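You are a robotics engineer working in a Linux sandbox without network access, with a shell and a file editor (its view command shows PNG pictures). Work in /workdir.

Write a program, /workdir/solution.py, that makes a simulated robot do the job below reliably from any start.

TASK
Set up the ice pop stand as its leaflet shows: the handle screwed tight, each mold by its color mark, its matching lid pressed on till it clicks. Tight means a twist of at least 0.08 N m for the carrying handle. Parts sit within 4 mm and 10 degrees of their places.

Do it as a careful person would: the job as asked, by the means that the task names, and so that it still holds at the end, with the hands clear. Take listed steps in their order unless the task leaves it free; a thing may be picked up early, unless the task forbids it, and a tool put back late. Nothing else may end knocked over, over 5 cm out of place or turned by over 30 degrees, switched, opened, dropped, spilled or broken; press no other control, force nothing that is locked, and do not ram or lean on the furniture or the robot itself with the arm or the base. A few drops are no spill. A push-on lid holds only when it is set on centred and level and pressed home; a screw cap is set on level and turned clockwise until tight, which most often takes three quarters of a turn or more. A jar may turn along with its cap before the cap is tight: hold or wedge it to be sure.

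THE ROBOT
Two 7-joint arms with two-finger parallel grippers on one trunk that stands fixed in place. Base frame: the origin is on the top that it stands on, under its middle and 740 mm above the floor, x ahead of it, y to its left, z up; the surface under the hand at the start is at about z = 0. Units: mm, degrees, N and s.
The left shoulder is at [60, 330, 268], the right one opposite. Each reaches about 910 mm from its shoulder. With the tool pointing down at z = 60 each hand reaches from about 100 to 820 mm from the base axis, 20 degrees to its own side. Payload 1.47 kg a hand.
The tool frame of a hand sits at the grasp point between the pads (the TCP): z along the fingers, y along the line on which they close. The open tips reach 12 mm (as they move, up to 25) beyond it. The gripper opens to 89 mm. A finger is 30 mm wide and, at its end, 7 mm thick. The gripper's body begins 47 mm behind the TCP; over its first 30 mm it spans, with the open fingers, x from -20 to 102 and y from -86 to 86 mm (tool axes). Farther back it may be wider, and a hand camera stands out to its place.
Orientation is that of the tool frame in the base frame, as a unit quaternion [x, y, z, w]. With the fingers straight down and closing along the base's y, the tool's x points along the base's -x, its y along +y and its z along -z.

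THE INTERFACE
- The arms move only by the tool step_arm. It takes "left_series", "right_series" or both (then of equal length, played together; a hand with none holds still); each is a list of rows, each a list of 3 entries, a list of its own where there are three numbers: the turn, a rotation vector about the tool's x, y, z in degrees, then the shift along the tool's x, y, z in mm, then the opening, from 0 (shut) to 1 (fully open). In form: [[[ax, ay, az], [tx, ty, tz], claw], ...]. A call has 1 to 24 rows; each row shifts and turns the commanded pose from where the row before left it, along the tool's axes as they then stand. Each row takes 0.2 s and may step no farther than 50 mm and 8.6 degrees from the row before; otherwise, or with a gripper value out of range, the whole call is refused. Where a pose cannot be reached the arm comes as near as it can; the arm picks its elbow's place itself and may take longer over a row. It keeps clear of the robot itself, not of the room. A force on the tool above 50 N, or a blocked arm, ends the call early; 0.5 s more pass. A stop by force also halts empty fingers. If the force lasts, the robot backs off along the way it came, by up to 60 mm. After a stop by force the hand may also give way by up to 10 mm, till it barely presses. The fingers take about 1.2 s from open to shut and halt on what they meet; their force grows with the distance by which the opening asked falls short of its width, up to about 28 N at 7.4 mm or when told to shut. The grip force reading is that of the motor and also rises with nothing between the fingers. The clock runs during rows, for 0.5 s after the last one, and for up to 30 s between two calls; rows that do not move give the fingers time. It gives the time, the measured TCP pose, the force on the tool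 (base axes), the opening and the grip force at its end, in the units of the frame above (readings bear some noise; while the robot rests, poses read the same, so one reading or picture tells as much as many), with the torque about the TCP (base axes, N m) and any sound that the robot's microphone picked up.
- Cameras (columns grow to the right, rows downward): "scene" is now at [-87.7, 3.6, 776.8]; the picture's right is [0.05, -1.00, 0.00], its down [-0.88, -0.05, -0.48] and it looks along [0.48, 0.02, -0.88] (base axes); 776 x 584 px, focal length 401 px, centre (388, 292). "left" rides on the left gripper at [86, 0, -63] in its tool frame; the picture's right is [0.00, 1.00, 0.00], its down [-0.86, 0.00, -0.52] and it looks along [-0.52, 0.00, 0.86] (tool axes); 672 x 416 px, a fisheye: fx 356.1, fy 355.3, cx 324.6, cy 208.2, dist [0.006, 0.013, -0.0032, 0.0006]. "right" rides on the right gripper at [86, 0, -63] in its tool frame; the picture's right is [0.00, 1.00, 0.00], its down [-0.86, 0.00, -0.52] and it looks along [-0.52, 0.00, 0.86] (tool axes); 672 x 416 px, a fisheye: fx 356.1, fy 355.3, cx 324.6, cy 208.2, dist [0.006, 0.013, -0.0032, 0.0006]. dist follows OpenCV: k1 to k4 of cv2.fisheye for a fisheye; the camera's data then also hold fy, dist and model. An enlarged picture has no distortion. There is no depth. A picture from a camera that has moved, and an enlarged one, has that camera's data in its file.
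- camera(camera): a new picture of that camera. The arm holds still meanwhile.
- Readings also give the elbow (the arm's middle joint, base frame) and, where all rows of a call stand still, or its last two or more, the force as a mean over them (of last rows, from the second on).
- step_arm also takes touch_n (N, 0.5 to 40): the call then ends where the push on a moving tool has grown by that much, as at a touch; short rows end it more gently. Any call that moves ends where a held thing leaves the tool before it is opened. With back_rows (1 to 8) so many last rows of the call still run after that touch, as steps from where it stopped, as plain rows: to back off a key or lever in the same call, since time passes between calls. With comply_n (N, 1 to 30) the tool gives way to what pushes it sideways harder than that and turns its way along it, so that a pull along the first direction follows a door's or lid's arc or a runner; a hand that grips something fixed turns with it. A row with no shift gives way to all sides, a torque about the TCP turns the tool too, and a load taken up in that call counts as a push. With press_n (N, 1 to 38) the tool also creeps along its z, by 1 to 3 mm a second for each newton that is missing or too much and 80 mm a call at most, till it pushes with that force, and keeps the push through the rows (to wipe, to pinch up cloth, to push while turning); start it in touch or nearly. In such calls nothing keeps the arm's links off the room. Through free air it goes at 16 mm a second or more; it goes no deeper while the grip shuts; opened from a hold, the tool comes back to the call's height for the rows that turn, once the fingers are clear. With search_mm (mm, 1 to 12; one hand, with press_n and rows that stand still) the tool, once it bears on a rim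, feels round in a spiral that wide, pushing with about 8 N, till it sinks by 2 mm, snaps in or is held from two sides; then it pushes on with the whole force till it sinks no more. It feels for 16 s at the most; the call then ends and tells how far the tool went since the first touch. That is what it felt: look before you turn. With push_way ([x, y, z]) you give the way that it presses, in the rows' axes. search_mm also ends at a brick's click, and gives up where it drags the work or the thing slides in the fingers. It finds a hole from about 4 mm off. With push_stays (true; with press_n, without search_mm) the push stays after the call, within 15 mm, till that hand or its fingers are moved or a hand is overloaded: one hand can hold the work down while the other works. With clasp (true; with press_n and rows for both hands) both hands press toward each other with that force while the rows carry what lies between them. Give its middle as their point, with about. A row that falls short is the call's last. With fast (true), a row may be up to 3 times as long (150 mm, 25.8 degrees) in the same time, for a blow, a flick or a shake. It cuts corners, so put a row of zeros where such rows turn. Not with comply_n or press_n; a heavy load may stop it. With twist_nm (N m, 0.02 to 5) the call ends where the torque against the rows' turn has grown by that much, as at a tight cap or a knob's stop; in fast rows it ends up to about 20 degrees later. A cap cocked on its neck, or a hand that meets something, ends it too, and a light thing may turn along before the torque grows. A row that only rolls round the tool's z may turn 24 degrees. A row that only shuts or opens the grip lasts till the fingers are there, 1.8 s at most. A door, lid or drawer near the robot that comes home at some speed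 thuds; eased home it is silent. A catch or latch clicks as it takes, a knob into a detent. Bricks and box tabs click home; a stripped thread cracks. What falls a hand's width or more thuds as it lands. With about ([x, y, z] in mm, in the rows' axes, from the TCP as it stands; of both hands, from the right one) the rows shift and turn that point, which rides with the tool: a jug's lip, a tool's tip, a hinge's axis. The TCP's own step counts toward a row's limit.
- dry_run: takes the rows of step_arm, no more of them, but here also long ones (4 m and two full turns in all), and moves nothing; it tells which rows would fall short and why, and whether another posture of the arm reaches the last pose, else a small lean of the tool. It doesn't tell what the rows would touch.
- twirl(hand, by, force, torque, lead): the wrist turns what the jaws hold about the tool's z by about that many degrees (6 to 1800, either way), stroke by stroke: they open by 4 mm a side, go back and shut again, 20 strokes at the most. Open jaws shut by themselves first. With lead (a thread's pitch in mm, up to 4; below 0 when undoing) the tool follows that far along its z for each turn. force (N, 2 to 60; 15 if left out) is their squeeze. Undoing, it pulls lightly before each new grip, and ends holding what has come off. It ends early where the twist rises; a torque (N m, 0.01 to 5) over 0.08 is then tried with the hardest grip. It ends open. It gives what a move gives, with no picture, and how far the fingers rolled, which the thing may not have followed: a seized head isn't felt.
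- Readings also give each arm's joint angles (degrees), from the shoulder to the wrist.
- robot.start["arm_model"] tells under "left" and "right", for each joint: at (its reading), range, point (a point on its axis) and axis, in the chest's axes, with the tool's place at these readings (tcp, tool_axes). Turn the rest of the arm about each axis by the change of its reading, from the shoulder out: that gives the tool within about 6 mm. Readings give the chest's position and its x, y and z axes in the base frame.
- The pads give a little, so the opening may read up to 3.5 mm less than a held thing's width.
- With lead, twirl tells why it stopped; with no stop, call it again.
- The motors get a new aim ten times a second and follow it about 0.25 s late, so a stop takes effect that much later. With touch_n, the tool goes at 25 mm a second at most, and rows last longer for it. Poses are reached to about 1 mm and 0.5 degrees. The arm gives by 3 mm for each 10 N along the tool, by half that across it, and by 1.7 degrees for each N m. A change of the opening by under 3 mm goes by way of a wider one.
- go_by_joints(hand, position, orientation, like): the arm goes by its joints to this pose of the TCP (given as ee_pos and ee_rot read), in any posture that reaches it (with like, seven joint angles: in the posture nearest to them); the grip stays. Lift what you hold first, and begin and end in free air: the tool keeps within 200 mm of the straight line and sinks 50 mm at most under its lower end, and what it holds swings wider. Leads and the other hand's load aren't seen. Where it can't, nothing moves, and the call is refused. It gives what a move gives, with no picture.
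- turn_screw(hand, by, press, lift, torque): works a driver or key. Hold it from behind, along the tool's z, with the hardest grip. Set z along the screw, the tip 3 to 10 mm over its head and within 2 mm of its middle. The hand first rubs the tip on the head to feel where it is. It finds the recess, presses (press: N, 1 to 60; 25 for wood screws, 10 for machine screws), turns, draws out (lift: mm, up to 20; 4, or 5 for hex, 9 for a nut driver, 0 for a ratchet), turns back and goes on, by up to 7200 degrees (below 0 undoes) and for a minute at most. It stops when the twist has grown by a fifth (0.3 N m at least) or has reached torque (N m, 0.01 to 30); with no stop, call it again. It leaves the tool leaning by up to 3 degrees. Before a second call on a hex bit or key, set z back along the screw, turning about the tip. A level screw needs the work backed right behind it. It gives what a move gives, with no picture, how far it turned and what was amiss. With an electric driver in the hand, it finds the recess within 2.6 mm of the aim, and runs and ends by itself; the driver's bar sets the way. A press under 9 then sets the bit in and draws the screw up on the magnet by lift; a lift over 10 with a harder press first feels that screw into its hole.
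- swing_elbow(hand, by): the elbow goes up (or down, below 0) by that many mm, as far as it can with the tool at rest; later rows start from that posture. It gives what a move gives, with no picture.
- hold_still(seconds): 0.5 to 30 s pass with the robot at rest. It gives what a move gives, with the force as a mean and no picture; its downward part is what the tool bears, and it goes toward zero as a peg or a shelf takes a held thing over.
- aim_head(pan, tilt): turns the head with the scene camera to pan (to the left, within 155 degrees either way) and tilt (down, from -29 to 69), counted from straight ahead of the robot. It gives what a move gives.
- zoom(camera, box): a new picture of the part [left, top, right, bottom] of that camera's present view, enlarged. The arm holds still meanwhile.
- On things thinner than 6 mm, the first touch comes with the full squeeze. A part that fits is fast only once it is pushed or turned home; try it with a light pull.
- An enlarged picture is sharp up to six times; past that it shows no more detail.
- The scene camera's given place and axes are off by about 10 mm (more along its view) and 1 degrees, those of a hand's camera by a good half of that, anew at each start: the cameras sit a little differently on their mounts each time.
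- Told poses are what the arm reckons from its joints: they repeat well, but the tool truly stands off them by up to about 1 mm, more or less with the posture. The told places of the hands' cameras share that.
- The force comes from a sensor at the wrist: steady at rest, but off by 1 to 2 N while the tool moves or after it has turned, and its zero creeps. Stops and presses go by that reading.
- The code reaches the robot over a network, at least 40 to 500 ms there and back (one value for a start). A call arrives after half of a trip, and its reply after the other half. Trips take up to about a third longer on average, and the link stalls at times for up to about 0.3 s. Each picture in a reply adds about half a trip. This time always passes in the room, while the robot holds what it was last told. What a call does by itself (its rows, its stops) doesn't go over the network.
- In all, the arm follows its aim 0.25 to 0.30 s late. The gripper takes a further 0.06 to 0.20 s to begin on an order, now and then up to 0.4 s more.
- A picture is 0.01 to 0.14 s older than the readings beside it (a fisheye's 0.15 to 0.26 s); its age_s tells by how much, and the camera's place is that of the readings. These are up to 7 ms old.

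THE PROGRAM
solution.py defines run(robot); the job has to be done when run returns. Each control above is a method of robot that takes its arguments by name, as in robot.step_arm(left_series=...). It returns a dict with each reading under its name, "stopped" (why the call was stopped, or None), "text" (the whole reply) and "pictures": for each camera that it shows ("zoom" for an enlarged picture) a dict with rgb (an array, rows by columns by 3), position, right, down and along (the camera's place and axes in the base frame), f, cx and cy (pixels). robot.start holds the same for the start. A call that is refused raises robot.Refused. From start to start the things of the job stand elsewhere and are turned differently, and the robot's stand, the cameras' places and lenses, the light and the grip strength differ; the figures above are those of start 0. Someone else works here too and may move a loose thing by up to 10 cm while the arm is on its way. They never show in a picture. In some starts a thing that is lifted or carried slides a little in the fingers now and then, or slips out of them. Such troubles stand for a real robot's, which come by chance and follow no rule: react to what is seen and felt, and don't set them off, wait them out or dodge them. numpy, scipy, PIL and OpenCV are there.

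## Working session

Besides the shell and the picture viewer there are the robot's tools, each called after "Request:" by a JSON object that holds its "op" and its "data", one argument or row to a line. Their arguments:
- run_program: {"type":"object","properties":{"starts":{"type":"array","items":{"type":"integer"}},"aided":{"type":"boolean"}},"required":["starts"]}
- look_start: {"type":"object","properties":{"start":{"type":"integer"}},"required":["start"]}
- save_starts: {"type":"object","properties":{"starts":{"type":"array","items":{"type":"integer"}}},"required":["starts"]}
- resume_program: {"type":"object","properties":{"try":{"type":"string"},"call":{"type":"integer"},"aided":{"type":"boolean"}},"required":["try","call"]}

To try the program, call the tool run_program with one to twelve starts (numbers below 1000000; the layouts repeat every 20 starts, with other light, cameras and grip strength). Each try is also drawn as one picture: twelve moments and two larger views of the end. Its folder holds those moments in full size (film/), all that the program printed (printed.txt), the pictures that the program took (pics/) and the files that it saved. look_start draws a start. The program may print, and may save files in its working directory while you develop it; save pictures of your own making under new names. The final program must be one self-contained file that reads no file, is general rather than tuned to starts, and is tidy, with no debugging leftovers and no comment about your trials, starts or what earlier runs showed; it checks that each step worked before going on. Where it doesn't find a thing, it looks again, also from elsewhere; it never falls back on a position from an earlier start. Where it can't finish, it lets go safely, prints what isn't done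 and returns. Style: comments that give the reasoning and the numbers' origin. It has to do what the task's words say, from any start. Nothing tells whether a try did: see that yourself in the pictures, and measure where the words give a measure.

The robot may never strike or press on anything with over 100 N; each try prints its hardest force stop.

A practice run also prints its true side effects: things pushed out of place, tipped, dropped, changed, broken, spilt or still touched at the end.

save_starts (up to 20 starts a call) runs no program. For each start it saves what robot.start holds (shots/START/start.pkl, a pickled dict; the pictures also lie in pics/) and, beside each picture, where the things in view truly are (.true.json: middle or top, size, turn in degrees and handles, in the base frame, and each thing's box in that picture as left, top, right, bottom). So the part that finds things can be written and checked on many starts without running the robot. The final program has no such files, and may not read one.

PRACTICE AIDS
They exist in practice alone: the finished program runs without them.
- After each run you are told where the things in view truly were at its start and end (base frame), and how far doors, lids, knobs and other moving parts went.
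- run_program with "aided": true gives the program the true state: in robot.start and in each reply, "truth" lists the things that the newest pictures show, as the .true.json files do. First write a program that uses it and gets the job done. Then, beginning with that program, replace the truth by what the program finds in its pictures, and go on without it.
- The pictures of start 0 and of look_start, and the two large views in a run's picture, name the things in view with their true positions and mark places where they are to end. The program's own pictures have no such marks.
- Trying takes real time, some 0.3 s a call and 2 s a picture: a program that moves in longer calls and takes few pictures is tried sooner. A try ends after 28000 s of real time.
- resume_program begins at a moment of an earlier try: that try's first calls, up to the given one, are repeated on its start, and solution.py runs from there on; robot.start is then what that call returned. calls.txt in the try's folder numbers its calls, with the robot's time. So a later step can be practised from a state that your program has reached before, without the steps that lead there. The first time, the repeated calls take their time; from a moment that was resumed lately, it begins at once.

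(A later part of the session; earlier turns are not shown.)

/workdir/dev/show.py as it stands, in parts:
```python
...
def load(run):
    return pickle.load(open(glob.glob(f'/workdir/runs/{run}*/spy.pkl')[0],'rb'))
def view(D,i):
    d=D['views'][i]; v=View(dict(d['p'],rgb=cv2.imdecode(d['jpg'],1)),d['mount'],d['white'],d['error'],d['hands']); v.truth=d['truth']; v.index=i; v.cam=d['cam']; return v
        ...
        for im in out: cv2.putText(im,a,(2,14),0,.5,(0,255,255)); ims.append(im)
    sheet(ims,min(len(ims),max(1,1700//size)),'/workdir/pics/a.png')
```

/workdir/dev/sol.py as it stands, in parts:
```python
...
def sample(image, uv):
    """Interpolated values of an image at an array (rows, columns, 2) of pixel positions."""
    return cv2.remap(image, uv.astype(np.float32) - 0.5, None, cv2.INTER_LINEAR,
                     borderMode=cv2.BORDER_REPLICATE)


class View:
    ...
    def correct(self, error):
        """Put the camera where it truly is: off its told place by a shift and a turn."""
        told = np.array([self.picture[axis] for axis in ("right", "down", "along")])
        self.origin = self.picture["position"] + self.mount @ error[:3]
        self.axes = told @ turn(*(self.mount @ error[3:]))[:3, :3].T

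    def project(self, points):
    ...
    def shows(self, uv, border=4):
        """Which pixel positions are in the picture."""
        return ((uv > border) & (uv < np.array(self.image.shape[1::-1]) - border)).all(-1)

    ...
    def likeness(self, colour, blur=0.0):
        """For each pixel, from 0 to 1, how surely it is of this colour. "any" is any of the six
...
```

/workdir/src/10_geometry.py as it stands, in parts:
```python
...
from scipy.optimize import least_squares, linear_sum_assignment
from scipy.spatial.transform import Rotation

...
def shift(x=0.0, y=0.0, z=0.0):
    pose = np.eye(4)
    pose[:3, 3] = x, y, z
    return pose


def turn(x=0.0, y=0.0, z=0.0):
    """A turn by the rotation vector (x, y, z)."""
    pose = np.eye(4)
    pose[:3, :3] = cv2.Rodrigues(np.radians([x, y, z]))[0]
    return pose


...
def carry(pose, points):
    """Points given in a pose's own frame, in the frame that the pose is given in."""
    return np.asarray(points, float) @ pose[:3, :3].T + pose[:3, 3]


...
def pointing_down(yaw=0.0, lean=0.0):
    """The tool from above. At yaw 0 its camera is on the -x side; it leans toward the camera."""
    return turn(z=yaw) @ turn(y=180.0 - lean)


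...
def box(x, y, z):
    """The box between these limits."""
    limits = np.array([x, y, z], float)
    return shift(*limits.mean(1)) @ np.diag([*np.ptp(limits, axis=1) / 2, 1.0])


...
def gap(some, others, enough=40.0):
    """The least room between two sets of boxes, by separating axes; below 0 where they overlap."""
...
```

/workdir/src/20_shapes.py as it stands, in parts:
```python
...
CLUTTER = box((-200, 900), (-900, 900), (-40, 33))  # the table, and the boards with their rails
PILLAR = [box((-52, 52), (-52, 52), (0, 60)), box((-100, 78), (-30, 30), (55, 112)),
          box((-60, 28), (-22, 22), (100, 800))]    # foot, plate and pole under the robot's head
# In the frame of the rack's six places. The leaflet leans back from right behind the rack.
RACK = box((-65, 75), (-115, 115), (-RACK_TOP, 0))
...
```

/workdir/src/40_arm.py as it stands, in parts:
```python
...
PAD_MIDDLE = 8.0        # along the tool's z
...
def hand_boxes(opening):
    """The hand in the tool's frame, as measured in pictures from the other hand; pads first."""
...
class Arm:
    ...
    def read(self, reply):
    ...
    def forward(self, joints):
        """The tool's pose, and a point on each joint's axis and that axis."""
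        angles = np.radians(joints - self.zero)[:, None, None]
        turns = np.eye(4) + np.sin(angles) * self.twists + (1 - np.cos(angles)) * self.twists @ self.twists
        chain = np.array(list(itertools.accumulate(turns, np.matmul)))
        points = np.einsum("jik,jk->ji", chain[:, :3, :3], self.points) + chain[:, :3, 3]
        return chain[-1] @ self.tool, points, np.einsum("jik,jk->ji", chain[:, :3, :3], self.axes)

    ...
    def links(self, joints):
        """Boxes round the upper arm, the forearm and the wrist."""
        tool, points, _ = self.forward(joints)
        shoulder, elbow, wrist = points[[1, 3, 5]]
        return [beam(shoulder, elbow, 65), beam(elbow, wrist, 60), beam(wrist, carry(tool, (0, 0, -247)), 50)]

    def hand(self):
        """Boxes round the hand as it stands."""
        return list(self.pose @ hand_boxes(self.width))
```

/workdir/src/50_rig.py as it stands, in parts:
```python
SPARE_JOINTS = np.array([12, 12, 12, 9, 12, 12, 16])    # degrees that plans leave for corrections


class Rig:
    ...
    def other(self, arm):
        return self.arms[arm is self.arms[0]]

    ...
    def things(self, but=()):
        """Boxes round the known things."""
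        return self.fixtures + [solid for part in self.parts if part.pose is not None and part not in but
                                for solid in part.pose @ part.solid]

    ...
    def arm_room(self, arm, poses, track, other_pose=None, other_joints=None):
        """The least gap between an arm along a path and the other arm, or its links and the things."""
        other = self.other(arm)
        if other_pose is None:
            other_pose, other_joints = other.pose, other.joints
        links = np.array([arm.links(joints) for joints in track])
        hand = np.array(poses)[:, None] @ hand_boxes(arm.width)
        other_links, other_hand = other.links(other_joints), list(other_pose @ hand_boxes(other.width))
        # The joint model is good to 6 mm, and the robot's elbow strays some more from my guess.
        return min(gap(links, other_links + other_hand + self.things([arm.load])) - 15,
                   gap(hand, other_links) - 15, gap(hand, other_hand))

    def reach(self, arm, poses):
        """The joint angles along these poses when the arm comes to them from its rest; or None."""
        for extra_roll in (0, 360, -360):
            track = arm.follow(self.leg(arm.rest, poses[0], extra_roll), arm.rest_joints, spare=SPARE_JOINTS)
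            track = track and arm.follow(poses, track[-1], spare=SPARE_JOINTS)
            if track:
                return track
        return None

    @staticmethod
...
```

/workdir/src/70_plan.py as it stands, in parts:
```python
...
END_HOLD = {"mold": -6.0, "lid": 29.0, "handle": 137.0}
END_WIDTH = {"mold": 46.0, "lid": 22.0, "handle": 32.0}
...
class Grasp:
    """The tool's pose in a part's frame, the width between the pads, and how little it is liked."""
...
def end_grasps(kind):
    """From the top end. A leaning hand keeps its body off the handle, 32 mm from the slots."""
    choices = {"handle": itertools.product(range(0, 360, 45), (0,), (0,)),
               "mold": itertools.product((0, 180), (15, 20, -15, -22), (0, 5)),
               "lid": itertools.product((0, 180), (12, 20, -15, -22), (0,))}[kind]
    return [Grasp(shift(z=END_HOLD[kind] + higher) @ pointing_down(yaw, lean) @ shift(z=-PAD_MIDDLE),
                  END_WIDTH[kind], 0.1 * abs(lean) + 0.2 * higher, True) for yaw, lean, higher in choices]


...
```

```bash
cd /workdir && grep -E -B3 "left the tool" runs/01[2-7]_start*/printed.txt | cut -c6-230; grep -E "no longer there|not quite" runs/01[2-7]_start*/printed.txt | cut -c6-120; tail -qn1 runs/017*/printed.txt
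```

```text
017_start103/printed.txt-   fit83 mold pink v37(r1) s1.00 [ 265.4 -213.9   22.7] h-2 err[ 0.9 -0.2  0.7] tilt 89/89 0.2s
017_start103/printed.txt-   fit84 mold pink v38(r1) s1.00 [ 264.6 -214.1   22.5] h-2 err[ 0.  -0.5  0.5] tilt 89/89 0.2s
017_start103/printed.txt-[133 t367] hand_over right
017_start103/printed.txt:   [135 t377] step_arm right [ 319.4 -151.3  201.4] F[1.5 1.7 2.7] w0.0 stopped in row 12 (right hand): the held thing left the tool heard: thud

017_start105/printed.txt-   fit120 mold green v60(l1) s1.00 [202.7 270.6  22.9] h0 err[-0.8  0.6  0.9] tilt 89/89 0.2s
017_start105/printed.txt-[220 t554] hand_over left
017_start105/printed.txt-   fit121 mold green v62(r2) s0.85 [320.9 178.5 227.3] h91 err[-0.6 -0.7  0. ] tilt 47/45 0.2s
017_start105/printed.txt:   [231 t580] step_arm right [268.  135.3 215. ] F[-0.4  0.6  0.2] w0.0 stopped in row 14 (right hand): the held thing left the tool heard: thud

017_start109/printed.txt-[80 t197] hold_stand left 
017_start109/printed.txt-Trouble: the left arm has no clear way.
017_start109/printed.txt-[81 t198] look_round
017_start109/printed.txt:   [82 t202] step_arm right [ 381.7 -356.   296.4] F[-0.2  1.9  0.9] w0.0 stopped in row 14 (right hand): the held thing left the tool heard: thud
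016_start21/printed.txt:Trouble: the handle is not quite where it was.
016_start21/printed.txt:Trouble: the handle is no longer there.
016_start21/printed.txt:Trouble: the handle is no longer there.
016_start21/printed.txt:Trouble: the handle is not quite where it was.
016_start21/printed.txt:Trouble: the handle is no longer there.
016_start21/printed.txt:Trouble: the handle is not quite where it was.
016_start34/printed.txt:Trouble: the yellow mold is no longer there.
016_start34/printed.txt:Trouble: the yellow mold is no longer there.
016_start34/printed.txt:Trouble: the yellow mold is not quite where it was.
016_start45/printed.txt:Trouble: the handle is not quite where it was.
016_start45/printed.txt:Trouble: the blue mold is not quite where it was.
016_start45/printed.txt:Trouble: the black mold is not quite where it was.
016_start45/printed.txt:Trouble: the black mold is not quite where it was.
016_start45/printed.txt:Trouble: the black mold is not quite where it was.
016_start45/printed.txt:Trouble: the black mold is not quite where it was.
016_start45/printed.txt:Trouble: the black mold is not quite where it was.
016_start45/printed.txt:Trouble: the black mold is not quite where it was.
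016_start45/printed.txt:Trouble: the yellow lid is not quite where it was.
016_start45/printed.txt:Trouble: the green lid is not quite where it was.
016_start45/printed.txt:Trouble: the green lid is not quite where it was.
016_start45/printed.txt:Trouble: the green lid is not quite where it was.
016_start45/printed.txt:Trouble: the green lid is not quite where it was.
016_start45/printed.txt:Trouble: the green lid is not quite where it was.
017_start101/printed.txt:Trouble: the yellow mold is no longer there.
017_start103/printed.txt:Trouble: the black mold is no longer there.
017_start107/printed.txt:Trouble: the yellow mold is no longer there.
017_start108/printed.txt:Trouble: the handle is no longer there.
017_start108/printed.txt:Trouble: the handle is not quite where it was.
017_start108/printed.txt:Trouble: the handle is no longer there.
017_start108/printed.txt:Trouble: the handle is not quite where it was.
017_start108/printed.txt:Trouble: the handle is not quite where it was.
017_start108/printed.txt:Trouble: the black mold is no longer there.
END calls 340 views 95 t 830 cpu 68 real 1335
END calls 336 views 88 t 827 cpu 65 real 1282
END calls 374 views 105 t 878 cpu 79 real 1368
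   fit28 mold purple v9(s9) s0.92 [244.2 184.   22.5] h-0 err[ 0.7 -0.3  0.5] tilt 89/89 0.9s
END calls 377 views 101 t 912 cpu 72 real 1451
END calls 385 views 97 t 962 cpu 82 real 1485
END calls 559 views 200 t 1571 cpu 408 real 2283
END calls 431 views 118 t 1020 cpu 88 real 1590
```

```bash
cd /workdir && (dmesg 2>/dev/null | tail -3; cat /sys/fs/cgroup/memory.events /sys/fs/cgroup/memory.max 2>/dev/null)
python3 - <<'EOF'
import re
def sub(path, old, new, n=1):
    s=open(path).read(); assert s.count(old)>=1, (path, old); assert n!=1 or s.count(old)==1,(path,old,s.count(old)); open(path,'w').write(s.replace(old,new))
sub('src/20_shapes.py','''PILLAR = [box((-52, 52), (-52, 52), (0, 60)), box((-100, 78), (-30, 30), (55, 112)),
          box((-60, 28), (-22, 22), (100, 800))]    # foot, plate and pole under the robot's head
''','''# The robot's fixed parts: foot, plate and pole under its head, and the arms' columns as octagons.
TRUNK = [box((-52, 52), (-52, 52), (0, 60)), box((-100, 78), (-30, 30), (55, 112)), box((-60, 28), (-22, 22), (100, 800))]
TRUNK += [shift(60, y) @ turn(z=a) @ box((-65, 65), (-27, 27), (0, 400)) for y in (330, -330) for a in range(0, 180, 45)]
''')
for p in ('src/50_rig.py','src/60_survey.py'): sub(p,'PILLAR','TRUNK',0)
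sub('src/40_arm.py','''    def hand(self):
''','''    def bones(self, joints):
        """Points along the arm's middle line, from its foot to the back of its hand."""
        tool, points, _ = self.forward(joints)
        knots = np.array([points[1] * (1, 1, 0), *points[[1, 3, 5]], *carry(tool, ((0, 0, -247), (0, 0, -180)))])
        return np.linspace(knots[:-1], knots[1:], 8).reshape(-1, 3)

    def hand(self):
''')
sub('src/50_rig.py','''SPARE_JOINTS = np.array([12, 12, 12, 9, 12, 12, 16])    # degrees that plans leave for corrections
''','''SPARE_JOINTS = np.array([12, 12, 12, 10, 12, 12, 16])   # degrees that plans leave for corrections
ARMS_APART = 178.0      # the robot holds an arm back at 155 to 190 mm from the other's middle line
''')
sub('src/50_rig.py','''        other_links, other_hand = other.links(other_joints), list(other_pose @ hand_boxes(other.width))
        # The joint model is good to 6 mm, and the robot's elbow strays some more from my guess.
        return min(gap(links, other_links + other_hand + self.things([arm.load])) - 15,
                   gap(hand, other_links) - 15, gap(hand, other_hand))
''','''        other_hand = list(other_pose @ hand_boxes(other.width))
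        # The joint model is good to 6 mm, and the robot's elbow strays some more from its guess.
        return min(gap(links, other_hand + self.things([arm.load])) - 15, gap(hand, other.links(other_joints)) - 15,
                   gap(hand, other_hand), self.elbow_room(arm, track, other_joints))

    def elbow_room(self, arm, track, other_joints):
        """How far an arm stays from where the robot would hold it back from the other one."""
        bones = np.concatenate([arm.bones(joints) for joints in track])
        return cdist(bones, self.other(arm).bones(other_joints)).min() - ARMS_APART
''')
sub('src/50_rig.py','''        """The joint angles along these poses when the arm comes to them from its rest; or None."""
''','''        """The joint angles along these poses when the arm comes to them from its rest, with the
        other one at its own; or None."""
''')
sub('src/50_rig.py','''            if track:
                return track
        return None
''','''            if track and self.elbow_room(arm, track, self.other(arm).rest_joints) > 3:
                return track
        return None
''')
sub('src/10_geometry.py','from scipy.spatial.transform','from scipy.spatial.distance import cdist\nfrom scipy.spatial.transform')
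sub('src/70_plan.py','''    """From the top end. A leaning hand keeps its body off the handle, 32 mm from the slots."""
    choices = {"handle": itertools.product(range(0, 360, 45), (0,), (0,)),
               "mold": itertools.product((0, 180), (15, 20, -15, -22), (0, 5)),
               "lid": itertools.product((0, 180), (12, 20, -15, -22), (0,))}[kind]
    return [Grasp(shift(z=END_HOLD[kind] + higher) @ pointing_down(yaw, lean) @ shift(z=-PAD_MIDDLE),
                  END_WIDTH[kind], 0.1 * abs(lean) + 0.2 * higher, True) for yaw, lean, higher in choices]
''','''    """From the top end. A hand that leans toward its camera keeps its body off the handle, 32 mm
    from the slots, and sees the part better; other leans are for where the arm can't do that."""
    choices = {"handle": itertools.product(range(0, 360, 45), (0,), (0,)),
               "mold": itertools.product((0, 180), (15, 20, 8, 3, -15, -22), (0, 5)),
               "lid": itertools.product((0, 180), (12, 20, 5, 0, -15, -22), (0,))}[kind]
    return [Grasp(shift(z=END_HOLD[kind] + higher) @ pointing_down(yaw, lean) @ shift(z=-PAD_MIDDLE),
                  END_WIDTH[kind], 0.1 * abs(lean - 15) + 0.2 * higher, True) for yaw, lean, higher in choices]
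''')
EOF
cd dev && cat > a4.py <<'EOF'
from show import *
D=load('017_start109'); 
print([(i,v['cam'],v['p']['f'].__round__(),v['call']) for i,v in enumerate(D['views']) if v['cam']=='scene'])
a,b=view(D,9),view(D,56); a.correct(D['views'][56]['error'])
x,y=np.meshgrid(np.arange(700,-60,-2.),np.arange(620,-620,-2.),indexing='ij'); P=np.stack([x,y,x*0+15],-1)
A,B=[sample(v.likeness(None,1.0),v.project(P))*v.shows(v.project(P))[...,None] for v in (a,b)]
d=np.abs(A-B).max(2)
cv2.imwrite('/workdir/pics/a.png',np.hstack([np.clip(B[:,:,::-1]*200,0,255),np.repeat(np.clip(d*1000,0,255)[...,None],3,2)]).astype(np.uint8))
print(np.percentile(d[d>0],[10,50,75,90]))
EOF
python3 a4.py
```

```text
[(0, 'scene', 577, 9), (9, 'scene', 577, 30), (12, 'scene', 557, 41), (13, 'scene', 557, 43), (14, 'scene', 557, 51), (17, 'scene', 557, 62), (18, 'scene', 557, 64), (19, 'scene', 557, 72), (56, 'scene', 557, 221), (59, 'scene', 557, 229), (62, 'scene', 557, 243), (69, 'scene', 557, 270), (75, 'scene', 557, 285), (76, 'scene', 557, 286), (79, 'scene', 557, 295), (80, 'scene', 557, 296), (83, 'scene', 557, 305), (84, 'scene', 557, 306), (105, 'scene', 557, 390), (116, 'scene', 557, 430), (117, 'scene', 1066, 431)]
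[0.   0.01 0.03 0.14]
```

View /workdir/pics/a.png

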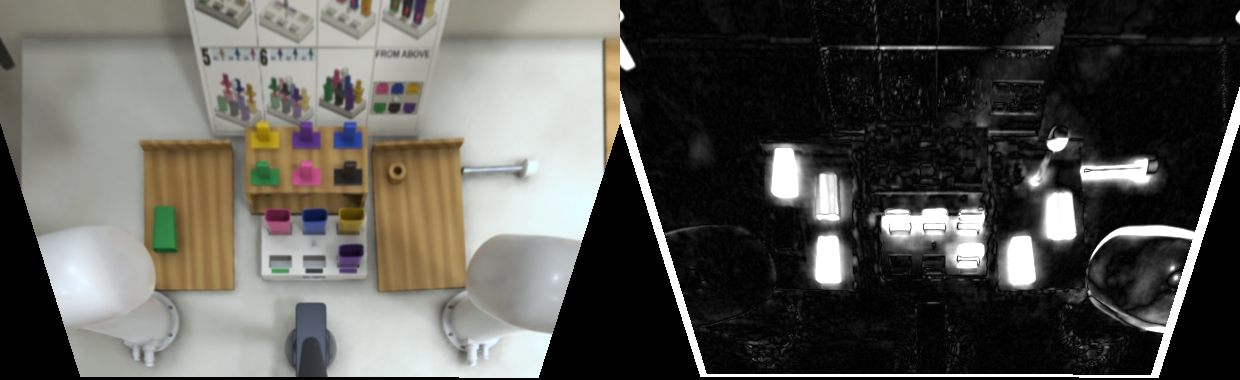

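```bash
cd /workdir/dev && cat hs2.py; echo ------; cat hs3.py | head -40
```

```text
from show import *
import glob
def scores(v,pose,offsets,step):
    out=[]
    for shape,white in ((SHAPES['handle'],False),):
        F=Finder([v],shape,None); scale=v.pixels_per_mm(pose[:3,3])
        pts,uv,n,whole=F.outline(v,pose,4*scale)
        if not len(pts): return np.zeros((3,len(offsets)))
        knob=carry(inverse(pose),pts)[:,2]>116.9
        uv=uv+(offsets@v.slopes(pts).reshape(-1,3).T).reshape(len(offsets),-1,2)
        reach=max(1.5,.6*step*scale); im=v.likeness(None,.5*round(reach))
        ins=sample(im,uv-reach*n); across=np.linalg.norm(ins-sample(im,uv+reach*n),axis=2)
        way=1.5*reach*n[:,::-1]*(1,-1); along=np.linalg.norm(sample(im,uv-way)-sample(im,uv+way),axis=2)
        a=(across-along)/(across+along+.04)*v.shows(uv)
        ins=sample(im,uv-2*reach*n); pale=np.clip(1.6-6*np.ptp(ins,axis=2)/(ins.max(2)+.02),0,1)*np.clip((ins.min(2)-.35)/.2,0,1)
        k=a[:,knob].sum(1)/max(knob.sum(),12); s=a[:,~knob].sum(1)/max((~knob).sum(),25); kp=(a*pale)[:,knob].sum(1)/max(knob.sum(),12)
        return np.array([a.mean(1),np.minimum(k,s),np.minimum(kp,s),np.minimum(kp,s)+.5*(kp+s)/2,np.sqrt(np.maximum(kp,0)*np.maximum(s,0))])
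H=Part('handle',None)
def test(v,ways,name):
    t=[t for t in v.truth if t['name']=='carrying handle']
    if not t: print(name,'no truth'); return
    t=t[0]; x,y=np.meshgrid(np.arange(90,600,56.),np.arange(-440,440,56.)); spots=np.c_[x.ravel(),y.ravel(),np.full(x.size,10.)]
    spots=spots[v.shows(v.project(spots))]; off=grid(3,28,28); R=[]
    for way in ways:
        for yaw in (range(0,360,8) if way[1] else (0,)):
            sh=resting(H,(0,0,0),way,yaw)
            for s in spots:
                p=shift(*s)@sh; sc=scores(v,p,off,3.)
                if len(sc)==5: R.append([(sc[m].max(),*carry(shift(*off[sc[m].argmax()])@p,(0,0,71.5))) for m in range(5)])
    R=np.array(R); out=[]
    for m in range(5):
        r=R[:,m][np.argsort(-R[:,m,0])]; found=[]; true=None
        for e in r:
            if all(np.linalg.norm(e[1:]-f[1:])>25 for f in found):
                found.append(e)
                if np.linalg.norm(e[1:3]-np.array(t['centre'][:2]))<22 and abs(e[3]-t['centre'][2])<25: true=len(found); break
                if len(found)>60: break
        other=next(e for e in r if np.linalg.norm(e[1:3]-np.array(t['centre'][:2]))>40)
        out.append(f"{true}:{found[-1][0]:.2f}/{other[0]:.2f}")
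    print(name,t['tilt'],*out)
if __name__=='__main__':
    for run in sys.argv[2:]:
        D=load(run.split(':')[0]); test(view(D,int(run.split(':')[1]) if ':' in run else 9),RESTING['handle'][:int(sys.argv[1])],run)
------
from show import *
H=Part('handle',None)
def test(V,name,way):
    t=[t for v in V for t in v.truth if t['name']=='carrying handle'][0]
    x,y=np.meshgrid(np.arange(90,600,28.),np.arange(-440,440,28.)); spots=np.c_[x.ravel(),y.ravel(),np.full(x.size,10.)]
    t0=time.time(); F=Finder(V,H.shape,None,way); r=F.search([shift(*s) for s in spots],grid(3,14,14),3.); found=[]
    for s,p in r:
        if len(found)<8 and all(distance(p,q)>25 for _,q in found): found.append((s,p))
    t1=time.time()-t0; out=[]
    for s,p in found:
        su,q=F.best([p],grid(2,8,8),2,(5,5,1,.1,.1,6)); out.append(f"{'*' if np.linalg.norm(q[:2,3]-t['centre'][:2])<5 else ''}{s:.2f}/{su:.2f}")
    print(name,*out,f'{t1:.1f}s')
for run in sys.argv[1:]:
    D=load(run); V=[view(D,i) for i in range(1,10)]
    for v in V: v.correct(next(d['error'] for d in D['views'][::-1] if d['cam']==v.cam))
    way=[f for f in D['fits'] if f['kind']=='mold'][0]['way']
    test(V,run,way[:3])
```

```bash
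cd /workdir && for s in 101 102 103 105 107 108; do echo -n "$s: "; grep -E "fit[0-9]+ handle" runs/017_start$s/printed.txt | awk '{printf "%s%s ", substr($4,index($4,"(")), $5}' | cut -c1-420; echo; done; for s in 101 102 103 105 107 108 109; do grep -A5 "seat_mold" runs/017_start$s/printed.txt | grep "mold black" | head -3| cut -c1-120; done
```

```text
101: (s1)s0.83 (s9)s0.87 (r1)s0.98 (r1)s0.97 (r1)s0.78 (r2)s1.00 (r2)s0.99 (r2)s1.00 (s1)s0.95 

102: (s1)s0.90 (s9)s0.88 (r1)s0.94 (r1)s0.96 (r1)s0.92 (r2)s1.00 (r2)s0.99 (r2)s1.00 (s1)s1.00 

103: (s1)s0.75 (s9)s0.78 (r1)s0.93 (r1)s0.93 (r1)s0.91 (r2)s0.99 (r2)s1.00 (r2)s1.00 (r2)s1.00 (s1)s0.99 

105: (s1)s0.91 (s9)s0.90 (r1)s0.99 (r1)s0.98 (r1)s0.84 (r2)s1.00 (r2)s0.99 (r2)s1.00 (s1)s1.00 

107: (s1)s0.98 (s9)s0.88 (r1)s0.98 (r1)s0.96 (r1)s0.86 (r2)s1.00 (r2)s1.00 (s1)s0.86 

108: (s1)s0.57 (s9)s0.57 (l1)s0.48 (l1)s0.51 (s1)s0.28 (s1)s0.79 (s1)s0.90 (s1)s0.45 (s1)s0.67 (s1)s0.15 (s1)s0.50 (l3)s0.61 (l3)s0.60 (s1)s0.46 (s1)s0.58 (s1)s0.58 (s1)s0.66 (l1)s0.55 (l1)s0.63 (s1)s0.46 (s1)s0.75 (l1)s0.51 (l1)s0.59 (s1)s0.30 (s1)s0.79 (s1)s0.42 (s1)s0.86 (s1)s0.10 (s1)s0.64 (s1)s0.46 (l3)s0.64 (l3)s0.64 (s1)s0.60 (s1)s0.70 (l1)s0.61 (l1)s0.80 (s1)s0.56 (s1)s0.67 (l1)s0.65 (l1)s0.77 (s1)s0.48 (s1)s0.79 

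   fit112 mold black v59(l1) s0.80 [235.3  11.4 192.3] h177 err[-0.4 -0.4 -0.2] tilt 1/0 0.1s
   fit114 mold black v60(l1) s0.67 [230.2  11.  132.2] h177 err[-0.5  0.2 -0.3] tilt 1/1 0.1s
   fit115 mold black v60(l1) s0.69 [231.2  11.  132.2] h178 err[-0.5  0.2 -0.2] tilt 2/1 0.2s
   fit82 mold black v52(l1) s0.85 [267.3  42.  192.6] h-1 err[-0.1 -0.2  0.1] tilt 1/1 0.1s
   fit84 mold black v53(l1) s0.80 [271.1  42.5 132.5] h-1 err[-0.  -0.1  0. ] tilt 0/0 0.1s
   fit85 mold black v54(l1) s0.98 [269.7  43.7  92.3] h-1 err[ 0.7 -0.3 -0.2] tilt 1/0 0.1s
   fit150 mold black v69(l1) s0.79 [218.2  41.1 196. ] h0 err[ 1.   0.1 -0.5] tilt 0/0 0.1s
   fit152 mold black v70(l1) s0.75 [221.2  43.4 132.4] h-1 err[ 1.7  0.1 -0.1] tilt 2/1 0.0s
   fit153 mold black v71(l1) s1.00 [220.2  42.1  92. ] h-1 err[ 1.9 -0.2 -0.4] tilt 2/0 0.1s
   fit115 mold black v56(l1) s0.86 [164.   -7.7 194.3] h-1 err[ 0.  -0.5 -0.2] tilt 1/1 0.1s
   fit117 mold black v57(l1) s0.81 [168.8  -7.3 132.1] h-0 err[-0.6 -0.3 -0.4] tilt 1/1 0.1s
   fit118 mold black v58(l1) s0.92 [170.4  -8.   92.6] h0 err[-1.4  0.4  0.1] tilt 1/0 0.1s
   fit109 mold black v57(r1) s0.80 [165.5 108.6 192. ] h-9 err[-0.1  0.2 -0.5] tilt 1/1 0.1s
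   fit111 mold black v58(r1) s0.80 [168.7 107.4 132.9] h-9 err[-0.3 -0.4  0.4] tilt 0/1 0.1s
   fit112 mold black v59(r1) s0.96 [168.5 108.4  92.7] h-9 err[-0.1 -0.1  0.2] tilt 1/0 0.1s
   fit249 mold black v62(l1) s0.78 [259.    5.5 191.3] h-179 err[ 0.1 -1.3 -0.2] tilt 1/2 0.1s
   fit251 mold black v63(l1) s0.69 [260.1   3.9 131.6] h-178 err[ 1.3 -0.7 -0.9] tilt 3/1 0.1s
   fit252 mold black v63(l1) s0.70 [262.6   4.  129.5] h-179 err[ 2.6 -0.6 -2.9] tilt 1/1 0.2s
   fit178 mold black v54(l1) s0.44 [168.   -6.5 191.5] h-180 err[-0.9 -1.  -0. ] tilt 1/2 0.1s
   fit179 mold black v54(l1) s0.36 [170.2  -6.4 185.5] h-179 err[16.4 -0.5 -3.5] tilt 20/2 0.2s
   fit181 mold black v55(l1) s0.57 [170.4  -8.  132.4] h179 err[-4.4 -1.3  0. ] tilt 5/1 0.1s
```

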